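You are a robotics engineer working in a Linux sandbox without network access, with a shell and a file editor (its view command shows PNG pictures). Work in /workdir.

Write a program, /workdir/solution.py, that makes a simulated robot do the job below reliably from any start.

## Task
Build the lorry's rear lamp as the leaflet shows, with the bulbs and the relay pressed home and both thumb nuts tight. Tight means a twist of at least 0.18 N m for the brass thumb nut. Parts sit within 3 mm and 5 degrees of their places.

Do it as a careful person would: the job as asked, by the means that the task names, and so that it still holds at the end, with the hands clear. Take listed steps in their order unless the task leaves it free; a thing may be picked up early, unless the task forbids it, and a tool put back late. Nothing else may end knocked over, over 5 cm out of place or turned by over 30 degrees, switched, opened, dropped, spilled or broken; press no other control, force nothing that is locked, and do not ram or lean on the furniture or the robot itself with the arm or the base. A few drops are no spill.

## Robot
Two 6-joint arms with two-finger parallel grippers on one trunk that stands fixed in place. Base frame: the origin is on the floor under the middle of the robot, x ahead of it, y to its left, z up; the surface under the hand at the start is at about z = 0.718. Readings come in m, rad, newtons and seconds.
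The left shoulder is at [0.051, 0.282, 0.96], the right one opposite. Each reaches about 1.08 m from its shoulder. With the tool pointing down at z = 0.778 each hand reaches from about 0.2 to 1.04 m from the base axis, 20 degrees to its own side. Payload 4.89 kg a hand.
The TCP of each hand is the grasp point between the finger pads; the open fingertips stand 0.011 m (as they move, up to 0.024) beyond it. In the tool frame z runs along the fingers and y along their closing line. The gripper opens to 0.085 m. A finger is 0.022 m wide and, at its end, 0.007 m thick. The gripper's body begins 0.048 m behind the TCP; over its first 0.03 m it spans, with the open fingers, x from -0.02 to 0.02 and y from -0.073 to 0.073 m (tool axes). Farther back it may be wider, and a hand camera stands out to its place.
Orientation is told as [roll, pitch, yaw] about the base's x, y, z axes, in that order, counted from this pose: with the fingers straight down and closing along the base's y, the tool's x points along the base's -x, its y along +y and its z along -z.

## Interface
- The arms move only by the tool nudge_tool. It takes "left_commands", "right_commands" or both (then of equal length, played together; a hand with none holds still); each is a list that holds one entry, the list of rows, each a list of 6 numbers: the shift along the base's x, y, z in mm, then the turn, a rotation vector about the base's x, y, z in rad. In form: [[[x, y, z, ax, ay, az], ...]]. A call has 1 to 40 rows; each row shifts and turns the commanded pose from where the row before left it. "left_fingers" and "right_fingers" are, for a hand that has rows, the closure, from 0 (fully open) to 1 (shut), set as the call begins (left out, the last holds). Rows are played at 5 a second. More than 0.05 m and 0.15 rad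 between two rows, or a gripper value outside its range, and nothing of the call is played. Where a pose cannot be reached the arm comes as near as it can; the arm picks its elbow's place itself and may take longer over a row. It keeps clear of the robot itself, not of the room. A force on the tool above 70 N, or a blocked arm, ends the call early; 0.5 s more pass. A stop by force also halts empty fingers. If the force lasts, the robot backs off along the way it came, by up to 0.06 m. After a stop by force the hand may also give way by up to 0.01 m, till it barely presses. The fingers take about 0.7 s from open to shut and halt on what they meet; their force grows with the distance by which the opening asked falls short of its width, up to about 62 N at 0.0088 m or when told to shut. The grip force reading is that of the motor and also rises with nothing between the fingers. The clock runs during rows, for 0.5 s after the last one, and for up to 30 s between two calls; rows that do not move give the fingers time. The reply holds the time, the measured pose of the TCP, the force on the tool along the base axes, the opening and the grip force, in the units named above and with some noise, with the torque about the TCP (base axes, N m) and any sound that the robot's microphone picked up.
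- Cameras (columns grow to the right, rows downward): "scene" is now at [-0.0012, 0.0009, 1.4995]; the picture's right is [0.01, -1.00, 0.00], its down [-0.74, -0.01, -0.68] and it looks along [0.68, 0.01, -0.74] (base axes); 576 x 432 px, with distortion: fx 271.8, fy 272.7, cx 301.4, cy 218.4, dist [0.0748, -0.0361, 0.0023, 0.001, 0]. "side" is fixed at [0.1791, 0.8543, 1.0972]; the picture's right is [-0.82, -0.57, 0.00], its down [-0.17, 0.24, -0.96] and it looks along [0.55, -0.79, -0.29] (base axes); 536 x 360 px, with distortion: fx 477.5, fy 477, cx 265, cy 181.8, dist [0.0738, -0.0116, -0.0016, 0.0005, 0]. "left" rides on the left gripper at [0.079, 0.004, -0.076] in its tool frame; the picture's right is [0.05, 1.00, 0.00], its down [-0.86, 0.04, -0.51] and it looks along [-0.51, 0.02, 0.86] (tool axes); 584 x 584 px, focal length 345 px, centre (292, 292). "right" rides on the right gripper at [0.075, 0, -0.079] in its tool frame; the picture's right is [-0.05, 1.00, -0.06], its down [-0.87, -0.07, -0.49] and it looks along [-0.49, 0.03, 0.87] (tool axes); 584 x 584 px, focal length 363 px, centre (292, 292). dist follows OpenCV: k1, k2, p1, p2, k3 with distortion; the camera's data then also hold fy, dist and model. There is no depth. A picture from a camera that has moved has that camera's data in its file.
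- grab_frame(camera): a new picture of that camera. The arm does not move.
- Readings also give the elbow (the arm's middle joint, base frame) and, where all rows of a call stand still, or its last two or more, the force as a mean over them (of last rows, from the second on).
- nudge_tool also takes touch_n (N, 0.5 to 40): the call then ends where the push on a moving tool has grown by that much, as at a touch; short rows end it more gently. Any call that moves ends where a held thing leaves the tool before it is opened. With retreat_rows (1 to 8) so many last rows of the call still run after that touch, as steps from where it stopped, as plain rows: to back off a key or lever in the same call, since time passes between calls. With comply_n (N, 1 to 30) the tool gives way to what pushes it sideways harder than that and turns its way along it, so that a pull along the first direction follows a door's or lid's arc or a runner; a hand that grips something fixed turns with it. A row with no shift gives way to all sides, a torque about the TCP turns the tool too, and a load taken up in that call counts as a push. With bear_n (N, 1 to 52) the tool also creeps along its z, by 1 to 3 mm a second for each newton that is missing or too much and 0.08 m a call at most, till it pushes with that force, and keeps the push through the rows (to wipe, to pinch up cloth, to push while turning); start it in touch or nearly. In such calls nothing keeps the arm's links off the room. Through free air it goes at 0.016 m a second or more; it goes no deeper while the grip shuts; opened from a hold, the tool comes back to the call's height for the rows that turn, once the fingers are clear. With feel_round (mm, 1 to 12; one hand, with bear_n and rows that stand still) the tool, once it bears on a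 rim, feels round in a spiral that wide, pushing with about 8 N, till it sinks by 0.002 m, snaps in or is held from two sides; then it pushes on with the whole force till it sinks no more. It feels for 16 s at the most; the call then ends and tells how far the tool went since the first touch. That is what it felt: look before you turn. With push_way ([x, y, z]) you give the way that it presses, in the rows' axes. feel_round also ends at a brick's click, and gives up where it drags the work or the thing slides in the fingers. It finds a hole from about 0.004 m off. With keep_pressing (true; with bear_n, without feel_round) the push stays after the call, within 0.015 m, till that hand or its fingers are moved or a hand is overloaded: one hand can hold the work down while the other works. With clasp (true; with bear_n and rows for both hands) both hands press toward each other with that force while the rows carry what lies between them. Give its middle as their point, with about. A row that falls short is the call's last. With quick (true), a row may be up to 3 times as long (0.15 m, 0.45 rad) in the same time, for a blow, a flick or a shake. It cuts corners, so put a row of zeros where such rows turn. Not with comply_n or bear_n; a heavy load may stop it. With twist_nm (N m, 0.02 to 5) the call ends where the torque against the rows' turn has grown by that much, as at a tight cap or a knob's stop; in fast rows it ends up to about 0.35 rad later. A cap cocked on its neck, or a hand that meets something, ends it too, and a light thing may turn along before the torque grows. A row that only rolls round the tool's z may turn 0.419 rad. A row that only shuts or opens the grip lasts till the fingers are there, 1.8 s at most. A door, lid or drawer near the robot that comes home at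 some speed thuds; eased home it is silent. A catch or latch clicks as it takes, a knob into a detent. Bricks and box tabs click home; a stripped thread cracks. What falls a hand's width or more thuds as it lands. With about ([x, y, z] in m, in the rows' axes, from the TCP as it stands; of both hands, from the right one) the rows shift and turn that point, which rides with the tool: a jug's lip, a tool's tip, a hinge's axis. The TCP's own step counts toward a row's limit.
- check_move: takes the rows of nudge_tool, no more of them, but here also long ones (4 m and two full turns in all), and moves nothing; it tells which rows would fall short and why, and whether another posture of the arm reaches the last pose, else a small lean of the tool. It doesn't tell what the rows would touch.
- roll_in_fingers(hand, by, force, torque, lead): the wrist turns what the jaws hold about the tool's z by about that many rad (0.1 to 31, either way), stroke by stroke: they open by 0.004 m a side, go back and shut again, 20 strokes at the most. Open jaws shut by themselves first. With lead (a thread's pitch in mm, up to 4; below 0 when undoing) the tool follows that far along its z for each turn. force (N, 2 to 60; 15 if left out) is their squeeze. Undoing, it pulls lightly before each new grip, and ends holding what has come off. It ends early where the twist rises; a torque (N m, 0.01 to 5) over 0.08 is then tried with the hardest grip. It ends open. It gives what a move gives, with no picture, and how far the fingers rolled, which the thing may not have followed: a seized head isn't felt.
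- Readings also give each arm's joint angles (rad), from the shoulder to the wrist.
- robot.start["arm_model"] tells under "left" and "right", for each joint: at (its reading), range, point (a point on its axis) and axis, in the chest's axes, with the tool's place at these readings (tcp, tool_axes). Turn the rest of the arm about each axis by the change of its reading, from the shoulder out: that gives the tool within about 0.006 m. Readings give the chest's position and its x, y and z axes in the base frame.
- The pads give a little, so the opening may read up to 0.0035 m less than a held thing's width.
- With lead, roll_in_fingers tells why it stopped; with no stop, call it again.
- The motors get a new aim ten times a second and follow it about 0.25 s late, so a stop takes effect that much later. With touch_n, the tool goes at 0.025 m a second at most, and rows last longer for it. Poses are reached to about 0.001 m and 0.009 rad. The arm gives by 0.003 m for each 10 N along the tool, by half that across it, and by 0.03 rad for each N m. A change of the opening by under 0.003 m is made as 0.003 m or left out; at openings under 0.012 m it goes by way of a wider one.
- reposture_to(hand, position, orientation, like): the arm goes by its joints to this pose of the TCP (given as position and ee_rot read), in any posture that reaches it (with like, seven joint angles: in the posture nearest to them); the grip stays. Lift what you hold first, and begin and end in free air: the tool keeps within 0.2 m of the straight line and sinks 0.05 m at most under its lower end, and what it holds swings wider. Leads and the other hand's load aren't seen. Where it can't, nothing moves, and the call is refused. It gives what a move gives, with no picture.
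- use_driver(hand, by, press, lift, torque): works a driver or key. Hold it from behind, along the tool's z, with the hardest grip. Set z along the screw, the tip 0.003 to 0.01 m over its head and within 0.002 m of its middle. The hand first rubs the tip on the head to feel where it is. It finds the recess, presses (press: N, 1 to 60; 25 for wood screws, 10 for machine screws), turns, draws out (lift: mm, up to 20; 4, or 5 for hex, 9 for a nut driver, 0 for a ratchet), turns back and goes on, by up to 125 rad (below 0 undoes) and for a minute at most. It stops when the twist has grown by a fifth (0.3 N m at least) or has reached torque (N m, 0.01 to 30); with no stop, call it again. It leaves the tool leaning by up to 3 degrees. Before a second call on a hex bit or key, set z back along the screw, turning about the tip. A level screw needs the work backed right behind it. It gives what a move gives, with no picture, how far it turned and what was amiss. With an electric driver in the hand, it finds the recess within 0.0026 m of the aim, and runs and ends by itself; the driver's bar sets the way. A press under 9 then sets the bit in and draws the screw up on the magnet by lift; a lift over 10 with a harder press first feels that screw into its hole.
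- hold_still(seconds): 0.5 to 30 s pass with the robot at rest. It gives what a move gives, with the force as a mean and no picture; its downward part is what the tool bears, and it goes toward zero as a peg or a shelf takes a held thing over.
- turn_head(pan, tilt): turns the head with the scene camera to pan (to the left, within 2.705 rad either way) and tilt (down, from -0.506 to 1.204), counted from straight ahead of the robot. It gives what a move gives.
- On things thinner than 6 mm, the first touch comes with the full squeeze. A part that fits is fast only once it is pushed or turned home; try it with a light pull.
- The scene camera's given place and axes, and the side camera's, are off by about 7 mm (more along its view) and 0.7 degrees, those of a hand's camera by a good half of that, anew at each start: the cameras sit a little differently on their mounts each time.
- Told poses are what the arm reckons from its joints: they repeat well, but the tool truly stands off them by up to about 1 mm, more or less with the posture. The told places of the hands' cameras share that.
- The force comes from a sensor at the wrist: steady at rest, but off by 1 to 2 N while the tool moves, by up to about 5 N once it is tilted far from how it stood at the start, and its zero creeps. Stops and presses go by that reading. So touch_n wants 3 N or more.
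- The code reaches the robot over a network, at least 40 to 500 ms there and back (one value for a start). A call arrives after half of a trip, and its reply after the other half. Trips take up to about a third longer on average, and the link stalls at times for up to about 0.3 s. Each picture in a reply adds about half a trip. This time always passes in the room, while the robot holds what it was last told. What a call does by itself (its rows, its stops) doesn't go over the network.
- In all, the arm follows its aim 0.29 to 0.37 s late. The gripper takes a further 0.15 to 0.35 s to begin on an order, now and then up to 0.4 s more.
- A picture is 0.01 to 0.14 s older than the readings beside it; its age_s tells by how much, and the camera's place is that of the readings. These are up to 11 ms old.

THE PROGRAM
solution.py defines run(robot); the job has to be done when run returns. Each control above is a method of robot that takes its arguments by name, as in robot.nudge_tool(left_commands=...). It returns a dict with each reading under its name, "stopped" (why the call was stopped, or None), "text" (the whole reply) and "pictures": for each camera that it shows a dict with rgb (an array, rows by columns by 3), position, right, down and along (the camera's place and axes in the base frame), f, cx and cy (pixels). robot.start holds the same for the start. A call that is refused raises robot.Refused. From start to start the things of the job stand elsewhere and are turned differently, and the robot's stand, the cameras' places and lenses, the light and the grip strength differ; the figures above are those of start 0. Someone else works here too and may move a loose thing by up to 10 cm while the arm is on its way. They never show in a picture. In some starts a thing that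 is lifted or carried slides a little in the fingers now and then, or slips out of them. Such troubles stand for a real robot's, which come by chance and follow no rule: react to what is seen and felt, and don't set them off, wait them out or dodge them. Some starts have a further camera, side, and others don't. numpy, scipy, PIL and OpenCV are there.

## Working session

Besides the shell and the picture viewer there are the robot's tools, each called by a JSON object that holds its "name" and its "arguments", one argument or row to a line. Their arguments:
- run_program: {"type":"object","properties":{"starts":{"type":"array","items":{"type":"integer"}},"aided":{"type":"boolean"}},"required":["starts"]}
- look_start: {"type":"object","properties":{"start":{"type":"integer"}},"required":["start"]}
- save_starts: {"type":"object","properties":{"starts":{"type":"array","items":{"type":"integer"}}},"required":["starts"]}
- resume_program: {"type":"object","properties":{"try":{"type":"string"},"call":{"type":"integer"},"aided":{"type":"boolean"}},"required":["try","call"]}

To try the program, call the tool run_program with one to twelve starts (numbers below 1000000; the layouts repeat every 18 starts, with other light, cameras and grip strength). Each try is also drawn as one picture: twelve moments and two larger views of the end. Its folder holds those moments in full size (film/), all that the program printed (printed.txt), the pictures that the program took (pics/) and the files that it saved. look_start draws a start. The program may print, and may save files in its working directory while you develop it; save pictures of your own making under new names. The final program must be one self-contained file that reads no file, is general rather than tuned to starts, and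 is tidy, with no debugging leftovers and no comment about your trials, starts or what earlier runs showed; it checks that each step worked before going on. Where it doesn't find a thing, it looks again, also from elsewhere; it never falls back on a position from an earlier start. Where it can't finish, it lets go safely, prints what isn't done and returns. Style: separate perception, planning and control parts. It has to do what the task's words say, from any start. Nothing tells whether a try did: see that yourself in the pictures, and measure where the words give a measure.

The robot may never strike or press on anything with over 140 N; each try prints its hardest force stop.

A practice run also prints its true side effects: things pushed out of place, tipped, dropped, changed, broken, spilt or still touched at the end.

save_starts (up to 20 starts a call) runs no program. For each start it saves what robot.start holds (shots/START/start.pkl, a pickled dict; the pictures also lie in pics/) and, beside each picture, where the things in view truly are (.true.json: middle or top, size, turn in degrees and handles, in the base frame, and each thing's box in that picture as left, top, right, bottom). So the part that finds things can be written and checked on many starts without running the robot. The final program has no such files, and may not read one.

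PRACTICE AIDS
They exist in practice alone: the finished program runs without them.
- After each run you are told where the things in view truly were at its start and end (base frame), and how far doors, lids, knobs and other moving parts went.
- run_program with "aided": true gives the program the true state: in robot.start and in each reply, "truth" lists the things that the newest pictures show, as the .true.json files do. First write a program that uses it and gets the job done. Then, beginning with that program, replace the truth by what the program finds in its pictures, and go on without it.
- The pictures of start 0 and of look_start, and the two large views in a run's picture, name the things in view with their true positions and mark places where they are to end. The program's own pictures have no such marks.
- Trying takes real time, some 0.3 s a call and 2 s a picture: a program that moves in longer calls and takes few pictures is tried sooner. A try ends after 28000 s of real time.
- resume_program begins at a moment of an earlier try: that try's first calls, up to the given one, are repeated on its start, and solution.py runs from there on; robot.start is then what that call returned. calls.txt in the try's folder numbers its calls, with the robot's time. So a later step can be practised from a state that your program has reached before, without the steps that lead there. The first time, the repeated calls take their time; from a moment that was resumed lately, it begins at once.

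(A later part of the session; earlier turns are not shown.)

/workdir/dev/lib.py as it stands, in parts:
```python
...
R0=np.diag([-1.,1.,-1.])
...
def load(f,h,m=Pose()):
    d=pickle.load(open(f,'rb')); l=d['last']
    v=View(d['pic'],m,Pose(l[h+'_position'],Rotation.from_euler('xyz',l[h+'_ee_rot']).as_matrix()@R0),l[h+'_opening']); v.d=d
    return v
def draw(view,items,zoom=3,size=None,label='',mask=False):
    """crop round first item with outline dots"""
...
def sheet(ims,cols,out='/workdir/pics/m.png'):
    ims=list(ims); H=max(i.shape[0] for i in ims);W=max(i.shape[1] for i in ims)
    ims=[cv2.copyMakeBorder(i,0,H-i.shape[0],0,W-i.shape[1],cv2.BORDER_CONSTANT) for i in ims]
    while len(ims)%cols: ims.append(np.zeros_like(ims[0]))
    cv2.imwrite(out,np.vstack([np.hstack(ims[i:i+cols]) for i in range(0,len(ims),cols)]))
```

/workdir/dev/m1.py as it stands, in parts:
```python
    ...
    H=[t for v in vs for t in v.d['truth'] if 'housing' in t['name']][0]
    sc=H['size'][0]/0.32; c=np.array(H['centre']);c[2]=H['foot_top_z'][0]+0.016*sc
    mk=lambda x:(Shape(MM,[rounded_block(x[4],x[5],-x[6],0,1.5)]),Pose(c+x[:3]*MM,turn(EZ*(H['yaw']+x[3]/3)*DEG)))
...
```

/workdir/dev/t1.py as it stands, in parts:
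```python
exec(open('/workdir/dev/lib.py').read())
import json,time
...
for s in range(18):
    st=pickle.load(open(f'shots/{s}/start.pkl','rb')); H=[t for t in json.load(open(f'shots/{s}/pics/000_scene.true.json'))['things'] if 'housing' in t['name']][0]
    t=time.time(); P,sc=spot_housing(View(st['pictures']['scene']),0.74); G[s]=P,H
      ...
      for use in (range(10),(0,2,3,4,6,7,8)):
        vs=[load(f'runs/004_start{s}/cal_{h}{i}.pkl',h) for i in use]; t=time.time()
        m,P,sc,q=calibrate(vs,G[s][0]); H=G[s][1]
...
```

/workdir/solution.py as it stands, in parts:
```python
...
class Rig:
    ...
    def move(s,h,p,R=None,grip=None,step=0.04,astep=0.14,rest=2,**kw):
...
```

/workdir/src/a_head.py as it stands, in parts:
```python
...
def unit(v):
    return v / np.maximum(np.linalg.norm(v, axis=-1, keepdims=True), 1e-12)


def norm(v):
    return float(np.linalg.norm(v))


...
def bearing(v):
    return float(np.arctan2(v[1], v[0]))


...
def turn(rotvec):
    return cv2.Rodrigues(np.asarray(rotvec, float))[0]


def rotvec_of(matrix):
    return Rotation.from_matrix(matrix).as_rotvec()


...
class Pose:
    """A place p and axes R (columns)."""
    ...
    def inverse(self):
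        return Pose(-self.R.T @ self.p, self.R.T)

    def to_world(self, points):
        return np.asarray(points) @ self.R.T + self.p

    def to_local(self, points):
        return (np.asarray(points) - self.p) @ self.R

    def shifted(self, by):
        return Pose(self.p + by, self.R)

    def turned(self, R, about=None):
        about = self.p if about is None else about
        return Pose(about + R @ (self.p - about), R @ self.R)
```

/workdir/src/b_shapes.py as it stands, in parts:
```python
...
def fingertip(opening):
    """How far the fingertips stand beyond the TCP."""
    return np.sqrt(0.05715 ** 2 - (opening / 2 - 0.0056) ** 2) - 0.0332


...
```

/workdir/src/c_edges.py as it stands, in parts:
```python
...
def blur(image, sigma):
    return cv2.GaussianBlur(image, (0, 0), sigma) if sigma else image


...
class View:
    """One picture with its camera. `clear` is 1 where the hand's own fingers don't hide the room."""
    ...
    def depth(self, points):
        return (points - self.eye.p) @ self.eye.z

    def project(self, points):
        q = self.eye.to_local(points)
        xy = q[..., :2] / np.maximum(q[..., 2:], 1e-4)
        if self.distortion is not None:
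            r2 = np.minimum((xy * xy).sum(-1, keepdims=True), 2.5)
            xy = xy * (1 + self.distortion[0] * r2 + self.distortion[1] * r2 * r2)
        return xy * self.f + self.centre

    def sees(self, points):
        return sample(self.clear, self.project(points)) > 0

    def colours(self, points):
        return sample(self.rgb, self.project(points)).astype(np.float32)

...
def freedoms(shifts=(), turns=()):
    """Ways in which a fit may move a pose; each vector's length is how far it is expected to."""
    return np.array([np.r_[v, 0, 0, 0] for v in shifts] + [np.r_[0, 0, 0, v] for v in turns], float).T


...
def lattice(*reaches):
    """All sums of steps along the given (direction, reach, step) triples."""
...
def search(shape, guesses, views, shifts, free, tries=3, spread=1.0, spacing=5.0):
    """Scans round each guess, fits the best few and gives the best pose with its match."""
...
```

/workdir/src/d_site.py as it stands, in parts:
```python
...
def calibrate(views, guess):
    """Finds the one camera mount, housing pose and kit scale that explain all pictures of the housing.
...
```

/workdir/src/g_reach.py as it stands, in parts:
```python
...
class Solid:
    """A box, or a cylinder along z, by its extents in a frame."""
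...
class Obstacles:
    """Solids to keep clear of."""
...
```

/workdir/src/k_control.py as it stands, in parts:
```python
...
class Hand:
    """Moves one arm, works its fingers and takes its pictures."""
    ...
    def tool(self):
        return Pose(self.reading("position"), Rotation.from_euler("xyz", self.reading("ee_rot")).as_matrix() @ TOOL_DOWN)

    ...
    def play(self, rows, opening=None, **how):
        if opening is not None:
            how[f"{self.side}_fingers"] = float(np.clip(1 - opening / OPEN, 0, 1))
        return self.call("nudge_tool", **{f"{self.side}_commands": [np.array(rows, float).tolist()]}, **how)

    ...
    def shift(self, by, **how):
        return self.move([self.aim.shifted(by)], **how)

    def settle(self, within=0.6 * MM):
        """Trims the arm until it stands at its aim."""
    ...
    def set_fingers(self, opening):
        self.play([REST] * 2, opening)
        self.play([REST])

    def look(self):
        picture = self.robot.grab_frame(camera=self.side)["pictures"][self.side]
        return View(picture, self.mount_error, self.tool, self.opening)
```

```bash
cd /workdir && cat dev/t1.py && cat > dev/mkcal.py <<'EOF'
exec(open('/workdir/dev/lib.py').read())
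import json
out={}
for s in (0,7,9,12):
    H=[t for t in json.load(open(f'shots/{s}/pics/000_scene.true.json'))['things'] if 'housing' in t['name']][0]
    g=Pose(np.r_[H['centre'][:2],H['foot_top_z'][0]+0.0145],turn(EZ*H['yaw']*DEG))
    for h in ('left','right'):
        vs=[load(f'runs/004_start{s}/cal_{h}{i}.pkl',h) for i in range(10)]
        m,p,sc,sco=calibrate(vs,g)
        out[s,h]=([round(float(x),6) for x in np.r_[m.p,rotvec_of(m.R),p.p,bearing(p.x),sc]])
        print(s,h,out[s,h],sco)
open('dev/cals.txt','w').write('CALS='+repr(out)+'\n')
EOF
python3 dev/mkcal.py
```

```text
exec(open('/workdir/dev/lib.py').read())
import json,time
G={}
for s in range(18):
    st=pickle.load(open(f'shots/{s}/start.pkl','rb')); H=[t for t in json.load(open(f'shots/{s}/pics/000_scene.true.json'))['things'] if 'housing' in t['name']][0]
    t=time.time(); P,sc=spot_housing(View(st['pictures']['scene']),0.74); G[s]=P,H
    print(s,((P.p-H['centre'])[:2]*1000).round(),round(bearing(P.x)/DEG-H['yaw'],1),round(sc,2),end=' | ')
print(time.time()-t)
for s in (0,7,9,12):
    for h in ('left','right'):
      for use in (range(10),(0,2,3,4,6,7,8)):
        vs=[load(f'runs/004_start{s}/cal_{h}{i}.pkl',h) for i in use]; t=time.time()
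        m,P,sc,q=calibrate(vs,G[s][0]); H=G[s][1]
        A=R0.T@vs[0].told.R
        print(s,h,'d_tool',A@(m.p*1000-CAL[s,h][:3]),rotvec_of(m.R)*1000-CAL[s,h][3:6],P.p*1000,round(bearing(P.x)/DEG,2),round(sc,4),round(H['size'][0]/.33,4),q.min().round(2),round(time.time()-t,1))
0 left [0.00139, 0.006974, 0.006875, -0.007562, 0.003668, -0.000664, 0.737135, 0.005839, 0.74138, -1.483338, 0.947384] [0.8  0.79 0.74 0.78 0.78 0.78 0.75 0.71 0.8  0.8 ]
0 right [-1.5e-05, 0.003771, -0.000996, 0.00599, -0.003527, 0.004995, 0.73724, 0.005175, 0.741867, -1.483947, 0.947993] [0.75 0.71 0.75 0.75 0.73 0.73 0.71 0.7  0.76 0.75]
7 left [-0.002841, -0.002094, -0.003791, -0.004443, 0.001633, 0.00591, 0.690876, -0.001316, 0.741309, -1.60464, 0.986019] [0.77 0.76 0.75 0.76 0.72 0.76 0.76 0.69 0.76 0.72]
7 right [-0.003492, -0.001302, 0.013612, 0.007668, 0.005295, 0.002085, 0.691088, -0.001093, 0.741388, -1.601667, 0.984424] [0.72 0.74 0.7  0.71 0.73 0.74 0.69 0.7  0.75 0.75]
9 left [0.0012, 0.000375, -0.000526, 0.006257, 0.002934, 0.007575, 0.692602, 0.08559, 0.740105, -1.448533, 0.987723] [0.81 0.75 0.73 0.79 0.77 0.71 0.79 0.71 0.74 0.76]
9 right [0.001525, -0.002085, 0.002193, -0.001367, 0.004794, 0.015824, 0.69275, 0.085266, 0.74288, -1.44773, 0.988596] [0.76 0.74 0.76 0.77 0.74 0.79 0.73 0.5  0.8  0.77]
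12 left [-0.002847, 0.002861, -0.000811, -0.000423, 0.002973, 0.001234, 0.709094, -0.033174, 0.736434, -1.60527, 0.94972] [0.78 0.67 0.7  0.77 0.76 0.76 0.74 0.75 0.76 0.77]
12 right [0.001624, 0.000889, -0.00051, -0.001286, -0.005739, -0.004863, 0.708006, -0.033763, 0.736473, -1.602728, 0.951054] [0.74 0.77 0.77 0.76 0.75 0.76 0.76 0.76 0.73 0.79]
```

```bash
cd /workdir && cat > dev/logger.py <<'EOF'


import pickle as _pk
np.set_printoptions(precision=2,suppress=True,linewidth=220)
_LOG=open('log.txt','w')
def log(*a): print(*a,file=_LOG,flush=True)
class Logged:
    def __init__(s,r):
        s.r=r; s.Refused=r.Refused; s.n=0; s.f=open('calls.pkl','wb'); s.start=r.start; s.truth=r.start.get('truth'); s.dump('start',{},r.start)
    def dump(s,name,kw,rep):
        rep=dict(rep)
        if rep.get('pictures'): rep['pictures']={c:dict(p,rgb=cv2.imencode('.png',np.ascontiguousarray(p['rgb']))[1]) for c,p in rep['pictures'].items()}
        _pk.dump((name,kw,rep),s.f); s.f.flush()
    def __getattr__(s,name):
        def f(**kw):
            rep=getattr(s.r,name)(**kw); s.n+=1; s.dump(name,kw,rep)
            if name=='grab_frame': s.truth=rep.get('truth')
            h=kw.get('hand') or ('left' if 'left_commands' in kw else 'right' if 'right_commands' in kw else None)
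            o={k:(round(v,3) if isinstance(v,float) else v) for k,v in kw.items() if 'commands' not in k and k!='hand'}
            t='  #%d %s %s'%(s.n,name[:5],o or '')
            if h and h+'_position' in rep:
                if h+'_commands' in kw: t+=' %drows'%len(kw[h+'_commands'][0])
                ex={k:v for k,v in rep.items() if not k.startswith(('left','right','chest','head','time','stopped','text','pictures','truth'))}
                t+=' %s t%.0f p%s r%s F%s T%s op%.1f g%.0f %s %s'%(h[0],rep['time'],np.array(rep[h+'_position'])*1000,np.round(np.array(rep[h+'_ee_rot'])/DEG,1),np.array(rep[h+'_wrist_force']),np.array(rep[h+'_wrist_torque']),rep[h+'_opening']*1000,rep[h+'_gripper_force'],ex or '',(rep['stopped'] or '').replace("; the commanded pose now lies on the row's line, as far along as the tool got",''))
            log(' '.join(t.split()))
            return rep
        return f
EOF
cat > dev/x.py <<'EOF'

class X:
    def __init__(s,robot,start):
        s.robot=robot=Logged(robot); rd=dict(robot.start)
        if 'arm_model' not in rd: rd['arm_model']=ARM_MODEL
        if 'left' not in (rd.get('pictures') or {}) or 'right' not in rd['pictures']:
            rd.update(robot.hold_still(seconds=0.5)); rd['pictures']={h:robot.grab_frame(camera=h)['pictures'][h] for h in ('left','right')}
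        s.L,s.R=s.hands=[Hand(robot,h,rd) for h in ('left','right')]
        for h in s.hands:
            c=np.array(CALS[start,h.side]); h.mount_error=Pose(c[:3],turn(c[3:6])); h.site=Pose(c[6:9],turn(EZ*c[9])); s.kit=Kit(c[10])
        s.mm=mm=s.kit.mm; S=s.L.site
        s.ob=Obstacles([Solid(S,b,mm) for b in (BOARD,RACK,POCKET_BLOCK,((-165,165),(-66,66),(-15,27)),((-900,900),(-900,900),(-100,-24)))]+[Solid(Pose(S.to_world([0,0.22,-0.023]),S.R@turn(-EX*30*DEG)),((-.24,.24),(0,.02),(0,.3)))])
    def go(s,h,goal,z=0.86,settle=True):
        a=h.aim; z=max(z,a.p[2],goal.p[2])
        r=h.move([Pose(np.r_[a.p[:2],z],a.R),Pose(np.r_[goal.p[:2],z],goal.R),goal],rest=2)
        if settle and not r: h.settle()
    def park(s,h): s.go(h,Pose([0.45,0.5*h.arm.outward[1],1.0],TOOL_DOWN),settle=False)
    def view(s,h,target,dist,yaw=0,pitch=0,pix=(0,-0.3)):
        R=turn(EZ*yaw*DEG)@turn(EY*pitch*DEG)@TOOL_DOWN
        d=unit(R@h.camera.R@np.array([pix[0],pix[1],1.]))
        s.go(h,Pose(target-d*dist-R@h.camera.p,R),settle=False)
        return h.look()
    def true(s,name,near):
        ts=[t for t in s.robot.truth if name in t['name']]
        return min(ts,key=lambda t:norm(np.array(t['centre'])-near)) if ts else None
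    def tell(s,name,near):
        t=s.true(name,near); log('TRUTH',name,t and (t['centre'],t['yaw'],t['tilt'],t['foot_top_z'],'local',s.L.site.to_local(t['centre'])/s.mm))
    def at(s,h,x,y,z): return Pose(h.site.to_world(np.array([x,y,z])*s.mm),h.site.R)
def grip_pose(phi,beta,height,width,depth,side=0):
    R=turn(EZ*phi)@turn(EY*beta)@TOOL_DOWN
    return Pose(EZ*height-R[:,2]*(fingertip(width)-depth)-R[:,0]*side,R)
def show(P): return '%s z%s'%(P.p*1000,P.z.round(3)*100)
EOF
python3 -c "
import pickle
st=pickle.load(open('shots/0/start.pkl','rb'));open('dev/cals.txt','a').write('ARM_MODEL='+repr(st['arm_model'])+'\n')"
cat > dev/e4.py <<'EOF'
def run(robot):
    x=X(robot,0); h=x.L; kit=x.kit; mm=x.mm
    x.park(x.R)
    for guess,sock,off in (((0.844,0.259,0.727),-80,0),((0.588,0.426,0.718),0,1.5),((0.616,0.201,0.724),80,3)):
        g=np.array(guess)
        h.set_fingers(0.075)
        for k in range(3):
            v1=x.view(h,g+[0,0,.02],0.2,-70); t=x.true('reflector',g); c=np.array(t['centre'])-[0,0,.0125]
            if norm(c-g)<0.01: break
            g=c
        v2=x.view(h,g+[0,0,.02],0.16,20,pix=(0,-0.1))
        P,sc=search(kit.reflector,[Pose(c)],[v1,v2],lattice((EX,.006,.001),(EY,.006,.001),(EZ,.004,.002)),freedoms(0.005*np.eye(3),[0.2*EX,0.2*EY]))
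        P,sc=fit(kit.reflector,P,[v1,v2],freedoms(0.005*np.eye(3),[0.2*EX,0.2*EY]))
        log('fit',show(P),sc); x.tell('reflector',g)
        if t['tilt']<2: P=Pose(P.to_world([0,0,20*mm])-EZ*20*mm)
        G=grip_pose(0,0,16*mm,49.6*mm,0.009)
        T=P@G
        x.go(h,T.shifted(-T.z*0.04)); h.move([T],touch_n=6); h.settle()
        h.set_fingers(49.6*mm-0.005)
        Q=Pose(x.at(h,sock,24,0).p+EY*off*MM)@G
        x.go(h,Q.shifted(EZ*0.026))
        v=h.look(); E=h.tool@G.inverse()
        F,sc=fit(kit.reflector,E,[v],freedoms([0.003*h.tool.x,0.003*h.tool.z,0.0005*h.tool.y],[0.1*h.tool.y]))
        log('inhand',show(E),show(F),sc); x.tell('reflector',E.p)
        h.move([Q.shifted(-EZ*0.003)],stride=0.002,touch_n=6)
        log('height',(h.tool.p-Q.p)*1000)
        if h.tool.p[2]-Q.p[2]>0.004:
            h.play([REST]*2,bear_n=8,feel_round=4); log(h.readings['text'][-500:]); h.aim=h.tool
            log('height',(h.tool.p-Q.p)*1000)
        h.set_fingers(0.06); h.shift(EZ*0.05,rest=2); h.look(); x.tell('reflector',Q.p)
EOF
cat > dev/mk.sh <<'EOF'
cd /workdir; cat src/[a-y]_*.py dev/logger.py dev/cals.txt dev/x.py dev/$1.py > solution.py; python3 -m py_compile solution.py
EOF
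sh dev/mk.sh e4
```

```text
(no output)
```

{"name": "run_program", "arguments": {
  "starts": [0],
  "aided": true
}}

```text
start 0: the program ran to its end; ended at 119 s after 61 calls; force stops 0; side effects: none; picture: runs/006_start0/film.png
truly, at the start (base frame, m): lamp reflector middle [0.588, 0.426, 0.73], turned -58.0 degrees; amber lamp lens middle [0.709, -0.231, 0.753], turned 52.0 degrees; lamp reflector middle [0.616, 0.201, 0.736], turned -85.0 degrees; red lamp lens middle [0.826, -0.382, 0.749], turned 133.0 degrees; lamp reflector middle [0.844, 0.259, 0.739], turned -158.0 degrees; white lamp lens middle [0.535, -0.123, 0.745], turned 85.0 degrees; chrome lamp bezel middle [0.885, 0.019, 0.741], turned -85.0 degrees; lamp bulb middle [0.739, 0.274, 0.737], turned 150.0 degrees; lamp bulb middle [0.919, 0.302, 0.728], turned -42.0 degrees; lamp bulb middle [0.548, 0.291, 0.728], turned -22.0 degrees; brass thumb nut middle [0.6, 0.041, 0.725], turned -36.0 degrees; brass thumb nut middle [0.831, -0.253, 0.734], turned 45.0 degrees; flasher relay middle [0.957, -0.391, 0.731], turned -53.0 degrees; rear lamp housing middle [0.737, 0.006, 0.747], turned -85.0 degrees; lamp kit board middle [0.788, 0.01, 0.73], turned -85.0 degrees; teal bike shorts middle [0.799, -0.562, 0.751], its own corners (two of the hem, then the upper outer ends) [[0.751, -0.556, 0.719], [0.767, -0.673, 0.719], [0.877, -0.678, 0.723], [0.889, -0.526, 0.721]], the middle of its top edge [0.827, -0.637, 0.719], 19% lying open
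truly, at the end (base frame, m): lamp reflector middle [0.76, 0.008, 0.754], turned -59.0 degrees; amber lamp lens middle [0.709, -0.231, 0.753], turned 52.0 degrees; lamp reflector middle [0.766, -0.068, 0.754], turned -84.0 degrees; red lamp lens middle [0.826, -0.382, 0.749], turned 133.0 degrees; lamp reflector middle [0.753, 0.083, 0.754], turned -158.0 degrees; white lamp lens middle [0.535, -0.123, 0.745], turned 85.0 degrees; chrome lamp bezel middle [0.885, 0.019, 0.741], turned -85.0 degrees; lamp bulb middle [0.739, 0.274, 0.737], turned 150.0 degrees; lamp bulb middle [0.919, 0.302, 0.728], turned -42.0 degrees; lamp bulb middle [0.548, 0.291, 0.728], turned -22.0 degrees; brass thumb nut middle [0.6, 0.041, 0.725], turned -36.0 degrees; brass thumb nut middle [0.831, -0.253, 0.734], turned 45.0 degrees; flasher relay middle [0.957, -0.391, 0.731], turned -53.0 degrees; rear lamp housing middle [0.737, 0.006, 0.747], turned -85.0 degrees; lamp kit board middle [0.788, 0.01, 0.73], turned -85.0 degrees; lamp leaflet middle [1.055, 0.009, 0.851], turned -82.0 degrees
```

```bash
cd /workdir; grep -v -E "nudge +[0-9]+rows.*F\[ ?-?[01]\.[0-9]? +-?[01]\.[0-9]? +-?[01]\." runs/006_start0/log.txt | cut -c1-330
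```

```text
#2 nudge {'left_fingers': 0.118} 2rows l t5 p[ 677. 245. 1040.2] r[0. 0. 0.] F[-0.3 -0.3 -0.2] T[ 0.04 -0.04 0.01] op75.2 g0
#5 grab_ {'camera': 'left'}
#7 grab_ {'camera': 'left'}
fit [844.59 258.88 726.14] z[ -0.6   0.4 100. ] 0.5321216881275177
TRUTH reflector ([0.844, 0.259, 0.739], -158.0, 0, [0.727, 0.751], 'local', array([-256.18,  135.62,   -2.51]))
#9 nudge {'touch_n': 6} 2rows l t21 p[844.8 259. 753.1] r[-0.1 0.1 0. ] F[0.2 0. 0.7] T[0. 0.02 0. ] op75.2 g0
#10 nudge {'left_fingers': 0.506} 2rows l t23 p[844.7 259. 753. ] r[-0.1 0.1 0. ] F[ 0.4 -0.1 0.3] T[0.02 0.04 0.01] op46.8 g25
#13 grab_ {'camera': 'left'}
inhand [753.15  83.45 766.86] z[  0.2   0.2 100. ] [752.75  83.15 766.63] z[ 3.6  0.2 99.9] 0.4994497299194336
TRUTH reflector ([0.753, 0.083, 0.78], -158.0, 0, [0.767, 0.792], 'local', array([-79.62,  23.78,  40.74]))
#14 nudge {'touch_n': 6} 15rows l t31 p[753.4 83.2 768.4] r[-0.1 0. 0. ] F[ 0. -0.2 1.4] T[0.04 0. 0.01] op46.8 g24 stopped in row 15 (left hand): the force on the tool changed by as much as was asked
height [ 0.22 -0.18 -0.22]
#15 nudge {'left_fingers': 0.294} 2rows l t33 p[753.5 83.3 768.4] r[-0.1 0.1 0. ] F[0.5 0. 0.9] T[0.01 0.07 0.01] op60.1 g0
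#18 grab_ {'camera': 'left'}
TRUTH reflector ([0.753, 0.083, 0.754], -158.0, 0, [0.742, 0.766], 'local', array([-79.62,  23.78,  13.31]))
#19 nudge {'left_fingers': 0.118} 2rows l t37 p[753.6 83.3 818. ] r[-0.1 0. 0. ] F[0.1 0.2 0.3] T[-0.03 0.02 -0.01] op75.2 g0
#22 grab_ {'camera': 'left'}
#24 grab_ {'camera': 'left'}
fit [587.94 426.58 717.72] z[ -0.8   0.7 100. ] 0.4875105023384094
TRUTH reflector ([0.588, 0.426, 0.73], -58.0, 0, [0.718, 0.743], 'local', array([-455.26, -118.  ,  -12.  ]))
#29 nudge {'touch_n': 6} 2rows l t58 p[587.9 426.5 745.3] r[0. 0. 0.2] F[0.1 0.3 0.7] T[-0.04 0.01 0.02] op75.2 g0
#30 nudge {'left_fingers': 0.506} 2rows l t60 p[587.8 426.4 745.4] r[0. 0. 0.2] F[-0.1 0.3 0.9] T[-0.03 -0.01 0.02] op46.4 g21
#34 grab_ {'camera': 'left'}
inhand [759.4    9.1  767.76] z[  0.   0. 100.] [759.46   9.09 767.26] z[ -0.6  -0.  100. ] 0.5069687366485596
TRUTH reflector ([0.759, 0.009, 0.78], -58.0, 0, [0.768, 0.792], 'local', array([-1.31, 23.27, 40.74]))
#35 nudge {'touch_n': 6} 15rows l t69 p[759.8 9. 786. ] r[-0.1 0. 0.2] F[0.8 0.2 0.8] T[-0.02 0.09 0.02] op46.4 g21 stopped in row 8 (left hand): the force on the tool changed by as much as was asked
height [ 0.   -0.33 17.38]
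#36 nudge {'bear_n': 8, 'feel_round': 4} 2rows l t73 p[760.1 7.9 768.7] r[-0.1 -0.1 -0.2] F[-0.5 -0.5 1.3] T[-0.01 0.01 0.01] op46.4 g21 {'the left tool went since the first touch': [0.0005, -0.0011, -0.0171]} stopped in row 2 (left hand): it sank and bears again, or is held from two sides; the commanded pose is now the measured
ght_joint angles: [-0.545, -0.227, 0.0, 2.143, 1.92, 1.571, -0.545]
right_elbow: [-0.0179, -0.3651, 1.3741]
left joints allow a turn about the tool's z of: [3.316, -2.618]
the left tool went since the first touch: [0.0005, -0.0011, -0.0171]
chest position: [0.0001, 0.0001, 0.9599]
chest axes: [[1.0, 0.0, 0.0], [0.0, 1.0, 0.0], [0.0, 0.0, 1.0]]
head pan, tilt: [0.01, 0.829]
stopped in row 2 (left hand): it sank and bears again, or is held from two sides; the commanded pose is now the measured one
height [ 0.3  -1.43  0.08]
#37 nudge {'left_fingers': 0.294} 2rows l t75 p[760.2 7.9 768.7] r[-0.1 -0.1 -0.3] F[0.3 0. 0.9] T[-0.01 0.04 0.01] op60.5 g0
#40 grab_ {'camera': 'left'}
TRUTH reflector ([0.76, 0.008, 0.754], -59.0, 0, [0.742, 0.766], 'local', array([-0.16, 24.23, 13.31]))
#41 nudge {'left_fingers': 0.118} 2rows l t80 p[760.2 7.9 818.5] r[-0.1 -0.1 -0.2] F[ 0.3 -0.1 -0.4] T[ 0.01 0.04 -0.02] op75.6 g0
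#44 grab_ {'camera': 'left'}
#46 grab_ {'camera': 'left'}
fit [619.53 200.66 721.05] z[-23.2  -1.3  97.3] 0.47969765961170197
TRUTH reflector ([0.616, 0.201, 0.736], -85.0, 15, [0.718, 0.754], 'local', array([-216.24, -109.31,   -5.68]))
#48 nudge {'touch_n': 6} 1rows l t95 p[613.7 200. 747.6] r[ 0.8 -13.3 0. ] F[0.6 0.3 0.5] T[-0.03 0.1 0.01] op75.6 g0
#49 nudge {'left_fingers': 0.506} 2rows l t98 p[613.6 200. 747.6] r[ 0.8 -13.3 0. ] F[1. 0. 0.5] T[0.02 0.16 0.02] op46.8 g24
#55 grab_ {'camera': 'left'}
inhand [766.65 -65.01 767.36] z[ -0.2   0.4 100. ] [768.29 -65.13 767.59] z[-6.1  0.4 99.8] 0.4079227149486542
TRUTH reflector ([0.767, -0.065, 0.783], -84.0, 2, [0.769, 0.796], 'local', array([77.19, 24.86, 43.9 ]))
#56 nudge {'touch_n': 6} 15rows l t109 p[766.7 -65.1 783.5] r[-0.1 -0.1 0.1] F[0.4 0.5 0.8] T[-0.06 0.03 0. ] op46.8 g24 stopped in row 9 (left hand): the force on the tool changed by as much as was asked
height [ 0.28 -0.38 14.88]
#57 nudge {'bear_n': 8, 'feel_round': 4} 2rows l t115 p[765.5 -67.7 766. ] r[-0.1 -0.2 0.1] F[0.4 0.7 0.8] T[-0.1 0. 0. ] op46.8 g24 {'the left tool went since the first touch': [-0.0013, -0.0029, -0.0174]} stopped in row 2 (left hand): it sank and bears again, or is held from two sides; the commanded pose is now the measured on
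ht_joint angles: [-0.545, -0.227, 0.0, 2.143, 1.92, 1.571, -0.545]
right_elbow: [-0.0179, -0.3651, 1.3741]
left joints allow a turn about the tool's z of: [3.491, -2.618]
the left tool went since the first touch: [-0.0013, -0.0029, -0.0174]
chest position: [0.0001, 0.0001, 0.9599]
chest axes: [[1.0, 0.0, 0.0], [0.0, 1.0, 0.0], [0.0, 0.0, 1.0]]
head pan, tilt: [0.01, 0.829]
stopped in row 2 (left hand): it sank and bears again, or is held from two sides; the commanded pose is now the measured one
height [-0.92 -2.98 -2.62]
#58 nudge {'left_fingers': 0.294} 2rows l t117 p[765.5 -67.7 766. ] r[-0.1 -0.2 0.1] F[ 0. 0.3 -0.1] T[-0.05 -0.01 0.01] op60.1 g0
#61 grab_ {'camera': 'left'}
TRUTH reflector ([0.766, -0.068, 0.754], -84.0, 0, [0.742, 0.766], 'local', array([80.25, 23.53, 13.31]))
```

```bash
cd /workdir && cat >> dev/lib.py <<'EOF'
def calls(run):
    out=[]; f=open('/workdir/runs/%s/calls.pkl'%run,'rb')
    while True:
        try: out.append(pickle.load(f))
        except EOFError: return out
def unpic(p): return dict(p,rgb=cv2.imdecode(p['rgb'],1))
exec(open('/workdir/dev/cals.txt').read())
def cal(s,h):
    c=np.array(CALS[s,h]); return Pose(c[:3],turn(c[3:6])),Pose(c[6:9],turn(EZ*c[9])),Kit(c[10])
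def views_of(run,mounts=None):
    s=int(run.split('start')[1]); rd={}; out={}
    for i,(n,kw,rep) in enumerate(calls(run)):
        if n!='grab_frame': rd.update(rep)
        elif kw['camera'] in ('left','right'):
            h=kw['camera']; m=mounts[h] if mounts else cal(s,h)[0]
            v=View(unpic(rep['pictures'][h]),m,Pose(rd[h+'_position'],Rotation.from_euler('xyz',rd[h+'_ee_rot']).as_matrix()@R0),rd[h+'_opening']); v.truth=rep.get('truth'); v.side=h; v.n=i; out[i]=v
    return out
def crop(v,c,r,W=300):
    uv=v.project(np.array(c)); k=r*v.f[0]/v.depth(np.array(c)); z=W/2/k
    return cv2.warpAffine(v.rgb[:,:,::-1].copy(),np.array([[z,0,W/2-uv[0]*z],[0,z,W/2-uv[1]*z]]),(W,W),flags=cv2.INTER_CUBIC)
EOF
cat > dev/t3.py <<'EOF'
exec(open('/workdir/dev/lib.py').read())
V=list(views_of('006_start0').values())+[load('runs/005_start0/%s.pkl'%n,'left',cal(0,'left')[0]) for n in ('t_bulb','s_bulb','t_rack')]
ims=[]
for c in ((0.548, 0.291, 0.728),(0.739, 0.274, 0.737),(0.919, 0.302, 0.728)):
    c=np.array(c)
    for v in sorted([v for v in V if v.sees(c) and v.depth(c)>0],key=lambda v:norm(v.eye.p-c))[:4]: ims.append(crop(v,c,0.035,280))
sheet(ims,4)
EOF
python3 dev/t3.py
```

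```text
(no output)
```

View /workdir/pics/m.png

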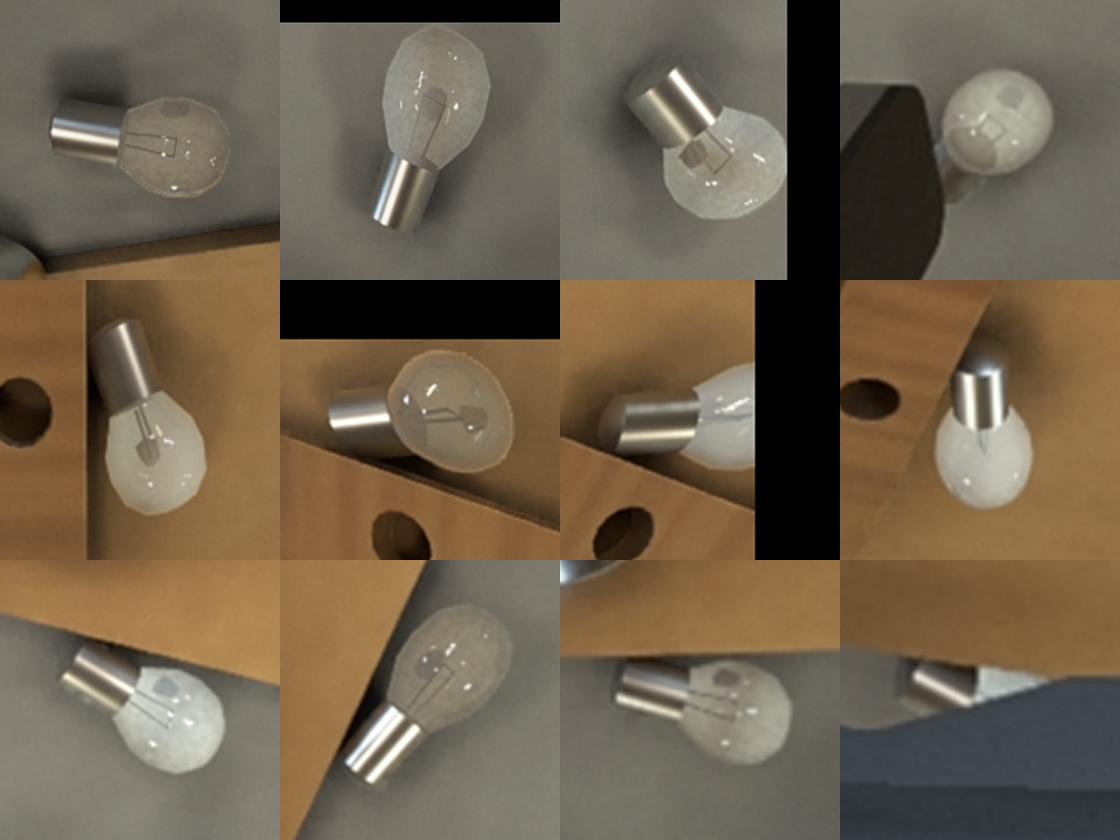

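```bash
cd /workdir && cat > src/e_parts.py <<'EOF'


# ======================================================================================
# Perception: the loose parts
# ======================================================================================

def along_stripes(kit, pose, views, turns):
    """Turns a bulb about its globe until its axis runs along the streaks of light on its cap."""
    across, up = np.meshgrid(np.arange(-6.5, 6.6, 0.25), np.arange(4, 16.1, 0.25))
    turns, start, state = np.array(turns).T, pose, np.zeros(len(turns))
    for _ in range(3):
        normal, right = np.eye(len(state)), -state
        for view in views:
            front = unit(np.cross(pose.z, np.cross(view.eye.p - pose.p, pose.z)))
            side = np.cross(front, pose.z)
            points = pose.p + kit.mm * np.dstack([across, np.sqrt(7.6 ** 2 - across ** 2), up]) @ [side, front, pose.z]
            if view.sees(points).all() and unit(view.eye.p - pose.p) @ pose.z < 0.85:
                rise, slope = (g[3:-3, 3:-3] for g in np.gradient(blur(view.colours(points).mean(2), 1.5)))
                skew = -(rise * slope).sum() / ((slope * slope).sum() + 1)
                weight = min(60 * (slope * slope).sum() / (((rise + skew * slope) ** 2).sum() + 1), 4000)
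                effect = front @ turns
                normal, right = normal + weight * np.outer(effect, effect), right + weight * skew * effect
        state = state + np.linalg.solve(normal, right)
        pose = start.turned(turn(turns @ state), start.to_world(kit.bulb.middle))
    return pose
EOF
cat >> dev/x.py <<'EOF'
def bulb_fit(kit,c,views):
    gs=[]
    for a in np.arange(0,360,15)*DEG:
        R=turn(EZ*a)@turn(EY*80*DEG); gs.append(Pose(c-R[:,2]*23.5*kit.mm,R))
    P,sc=search(kit.bulb,gs,views,lattice((EX,.004,.001),(EY,.004,.001)),freedoms([.003*EX,.003*EY,.001*EZ],[0.1*EZ]))
    a=bearing(P.z)
    for k in range(2):
        P=along_stripes(kit,P,views,[0.1*EZ])
        P,sc=fit(kit.globe,P,views,freedoms([.002*EX,.002*EY,.001*EZ]))
    return P,sc,a/DEG
EOF
cat > dev/t3.py <<'EOF'
exec(open('/workdir/dev/lib.py').read()); exec(open('/workdir/dev/x.py').read())
V=list(views_of('006_start0').values())+[load('runs/005_start0/%s.pkl'%n,'left',cal(0,'left')[0]) for n in ('t_bulb','s_bulb','t_rack')]
ims=[]; kit=cal(0,'left')[2]
for c in ((0.548, 0.291, 0.728),(0.739, 0.274, 0.737),(0.919, 0.302, 0.728)):
    c=np.array(c)
    for v in sorted([v for v in V if v.sees(c) and v.depth(c)>0],key=lambda v:norm(v.eye.p-c))[:4]:
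        P,sc,a=bulb_fit(kit,c,[v]); print(P.to_world(kit.bulb.middle)*1000,round(a,1),round(bearing(P.z)/DEG,1),round(sc,2))
        ims.append(draw(v,[(kit.bulb,P)],size=280))
sheet(ims,4)
EOF
python3 dev/t3.py
```

```text
[551.09 300.3  730.07] 71.8 72.4 0.51
[551.37 300.39 729.68] 74.6 70.2 0.62
[550.98 300.13 729.66] 73.0 70.8 0.43
[551.15 299.82 729.67] 60.9 60.9 0.65
[748.12 278.98 738.54] 30.2 27.2 0.69
[748.26 279.19 738.59] 29.6 27.1 0.56
[748.66 278.93 738.63] 27.3 26.9 0.37
[748.15 279.03 738.58] 32.0 26.8 0.55
[920.57 311.64 729.72] 76.2 82.2 0.56
[920.35 311.7  729.87] 75.8 82.1 0.51
[920.83 311.7  729.69] 76.5 82.2 0.53
[919.34 312.66 729.63] 105.4 84.5 -0.04
```

```bash
cd /workdir && cat > dev/e5.py <<'EOF'
def run(robot):
    x=X(robot,0); h=x.L; kit=x.kit; mm=x.mm
    for guess,sock,off,sq in (((0.548,0.291,0.728),-80,0,0.005),((0.919, 0.302, 0.728),0,2,0.009)):
        g=np.array(guess)
        h.set_fingers(0.04)
        for k in range(3):
            v1=x.view(h,g,0.18,-70); t=x.true('bulb',g); c=np.array(t['centre'])
            if norm(c-g)<0.01: break
            g=c
        P,sc,a=bulb_fit(kit,c,[v1]); log('fit',show(P),sc)
        G=grip_pose(0,-35*DEG,34*mm,26*mm,0.0075,-0.0035)
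        T=P@G; log('T',show(T),T.x)
        x.go(h,T.shifted(EZ*0.035)); v2=h.look(); x.tell('bulb',g)
        P,sc,a=bulb_fit(kit,np.array(x.true('bulb',g)['centre']),[v2]); log('fit',show(P),sc); T=P@G
        h.move([T.shifted(EZ*0.03),T],touch_n=6); h.settle()
        h.set_fingers(26*mm-sq)
        Q=Pose(x.at(h,sock,24,19).p+EX*off*MM)@G
        x.go(h,Q.shifted(EZ*0.012))
        v=h.look(); E=h.tool@G.inverse()
        log('inhand',show(E),E.to_world([0,0,23.5*mm])*1000); x.tell('bulb',E.p)
        x.view(x.R,E.p+[0,0,0.015],0.22,90,-35,pix=(0,0))
        h.move([Q.shifted(-EZ*0.02)],stride=0.001,touch_n=4)
        log('height',(h.tool.p-Q.p)*1000); x.R.look(); x.tell('bulb',E.p)
        if h.tool.p[2]-Q.p[2]>-0.003:
            h.play([REST]*2,bear_n=6,feel_round=3,push_way=[0,0,-1]); h.aim=h.tool
            log('height',(h.tool.p-Q.p)*1000); x.R.look(); x.tell('bulb',E.p)
        for k in range(6 if off==0 else 2):
            h.shift(-EZ*0.002,stride=0.001,rest=2)
        x.R.look(); x.tell('bulb',E.p)
        h.shift(EZ*(h.tool.p[2]-h.aim.p[2]),rest=2)
        h.set_fingers(0.04); h.shift(EZ*0.05,rest=2); x.R.look(); x.tell('bulb',Q.p)
        h.set_fingers(0.0)
        x.go(h,Pose(x.at(h,sock,24,70).p+EZ*0.024,TOOL_DOWN))
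        h.shift(-EZ*0.03,stride=0.002,touch_n=4); log('top',(h.tool.p[2]-0.024-h.site.p[2])/mm)
        for k in range(9):
            h.shift(-EZ*0.002,stride=0.001,rest=2)
        x.R.look(); x.tell('bulb',E.p)
        h.shift(EZ*0.05,rest=2); x.R.look(); x.tell('bulb',E.p)
        x.park(x.R)
EOF
sh dev/mk.sh e5
cat > dev/lg.sh <<'EOF'
cd /workdir; R=$(ls -d runs/$1* | tail -1); grep -v -E "(nudge +[0-9]+rows.*F\[ ?-?[01]\.[0-9]? +-?[01]\.[0-9]? +-?[01]\..* g[0-9]+$|grab_)" $R/log.txt | sed -e 's/the force on the tool changed by as much as was asked/TOUCH/; s/; the commanded pose is now the measured one//; s/stopped in row/@/; s/(left hand)//; s/(right hand)//' | cut -c1-${2:-300}
EOF
```

```text
(no output)
```

{"name": "resume_program", "arguments": {
  "try": "006_start0",
  "call": 61,
  "aided": true
}}

```text
start 0: the program ran to its end; ended at 331 s after 98 calls; force stops 0; side effects: none; picture: runs/007_start0/film.png
truly, at the start (base frame, m): lamp reflector middle [0.588, 0.426, 0.73], turned -58.0 degrees; amber lamp lens middle [0.709, -0.231, 0.753], turned 52.0 degrees; lamp reflector middle [0.616, 0.201, 0.736], turned -85.0 degrees; red lamp lens middle [0.826, -0.382, 0.749], turned 133.0 degrees; lamp reflector middle [0.844, 0.259, 0.739], turned -158.0 degrees; white lamp lens middle [0.535, -0.123, 0.745], turned 85.0 degrees; chrome lamp bezel middle [0.885, 0.019, 0.741], turned -85.0 degrees; lamp bulb middle [0.739, 0.274, 0.737], turned 150.0 degrees; lamp bulb middle [0.919, 0.302, 0.728], turned -42.0 degrees; lamp bulb middle [0.548, 0.291, 0.728], turned -22.0 degrees; brass thumb nut middle [0.6, 0.041, 0.725], turned -36.0 degrees; brass thumb nut middle [0.831, -0.253, 0.734], turned 45.0 degrees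; flasher relay middle [0.957, -0.391, 0.731], turned -53.0 degrees; rear lamp housing middle [0.737, 0.006, 0.747], turned -85.0 degrees; lamp kit board middle [0.788, 0.01, 0.73], turned -85.0 degrees; teal bike shorts middle [0.799, -0.562, 0.751], its own corners (two of the hem, then the upper outer ends) [[0.751, -0.556, 0.719], [0.767, -0.673, 0.719], [0.877, -0.678, 0.723], [0.889, -0.526, 0.721]], the middle of its top edge [0.827, -0.637, 0.719], 19% lying open
truly, at the end (base frame, m): lamp reflector middle [0.76, 0.008, 0.754], turned -60.0 degrees; amber lamp lens middle [0.709, -0.231, 0.753], turned 52.0 degrees; lamp reflector middle [0.766, -0.068, 0.754], turned -84.0 degrees; red lamp lens middle [0.826, -0.382, 0.749], turned 133.0 degrees; lamp reflector middle [0.752, 0.083, 0.754], turned -158.0 degrees; white lamp lens middle [0.535, -0.123, 0.745], turned 85.0 degrees; chrome lamp bezel middle [0.884, 0.019, 0.741], turned -85.0 degrees; lamp bulb middle [0.739, 0.274, 0.737], turned 150.0 degrees; lamp bulb middle [0.73, 0.021, 0.763], turned -77.0 degrees; lamp bulb middle [0.753, 0.083, 0.764], turned -107.0 degrees; brass thumb nut middle [0.6, 0.041, 0.725], turned -36.0 degrees; brass thumb nut middle [0.831, -0.253, 0.734], turned 45.0 degrees; flasher relay middle [0.957, -0.391, 0.731], turned -53.0 degrees; rear lamp housing middle [0.737, 0.006, 0.747], turned -85.0 degrees; lamp kit board middle [0.788, 0.01, 0.73], turned -85.0 degrees; lamp leaflet middle [1.055, 0.009, 0.851], turned -82.0 degrees
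```

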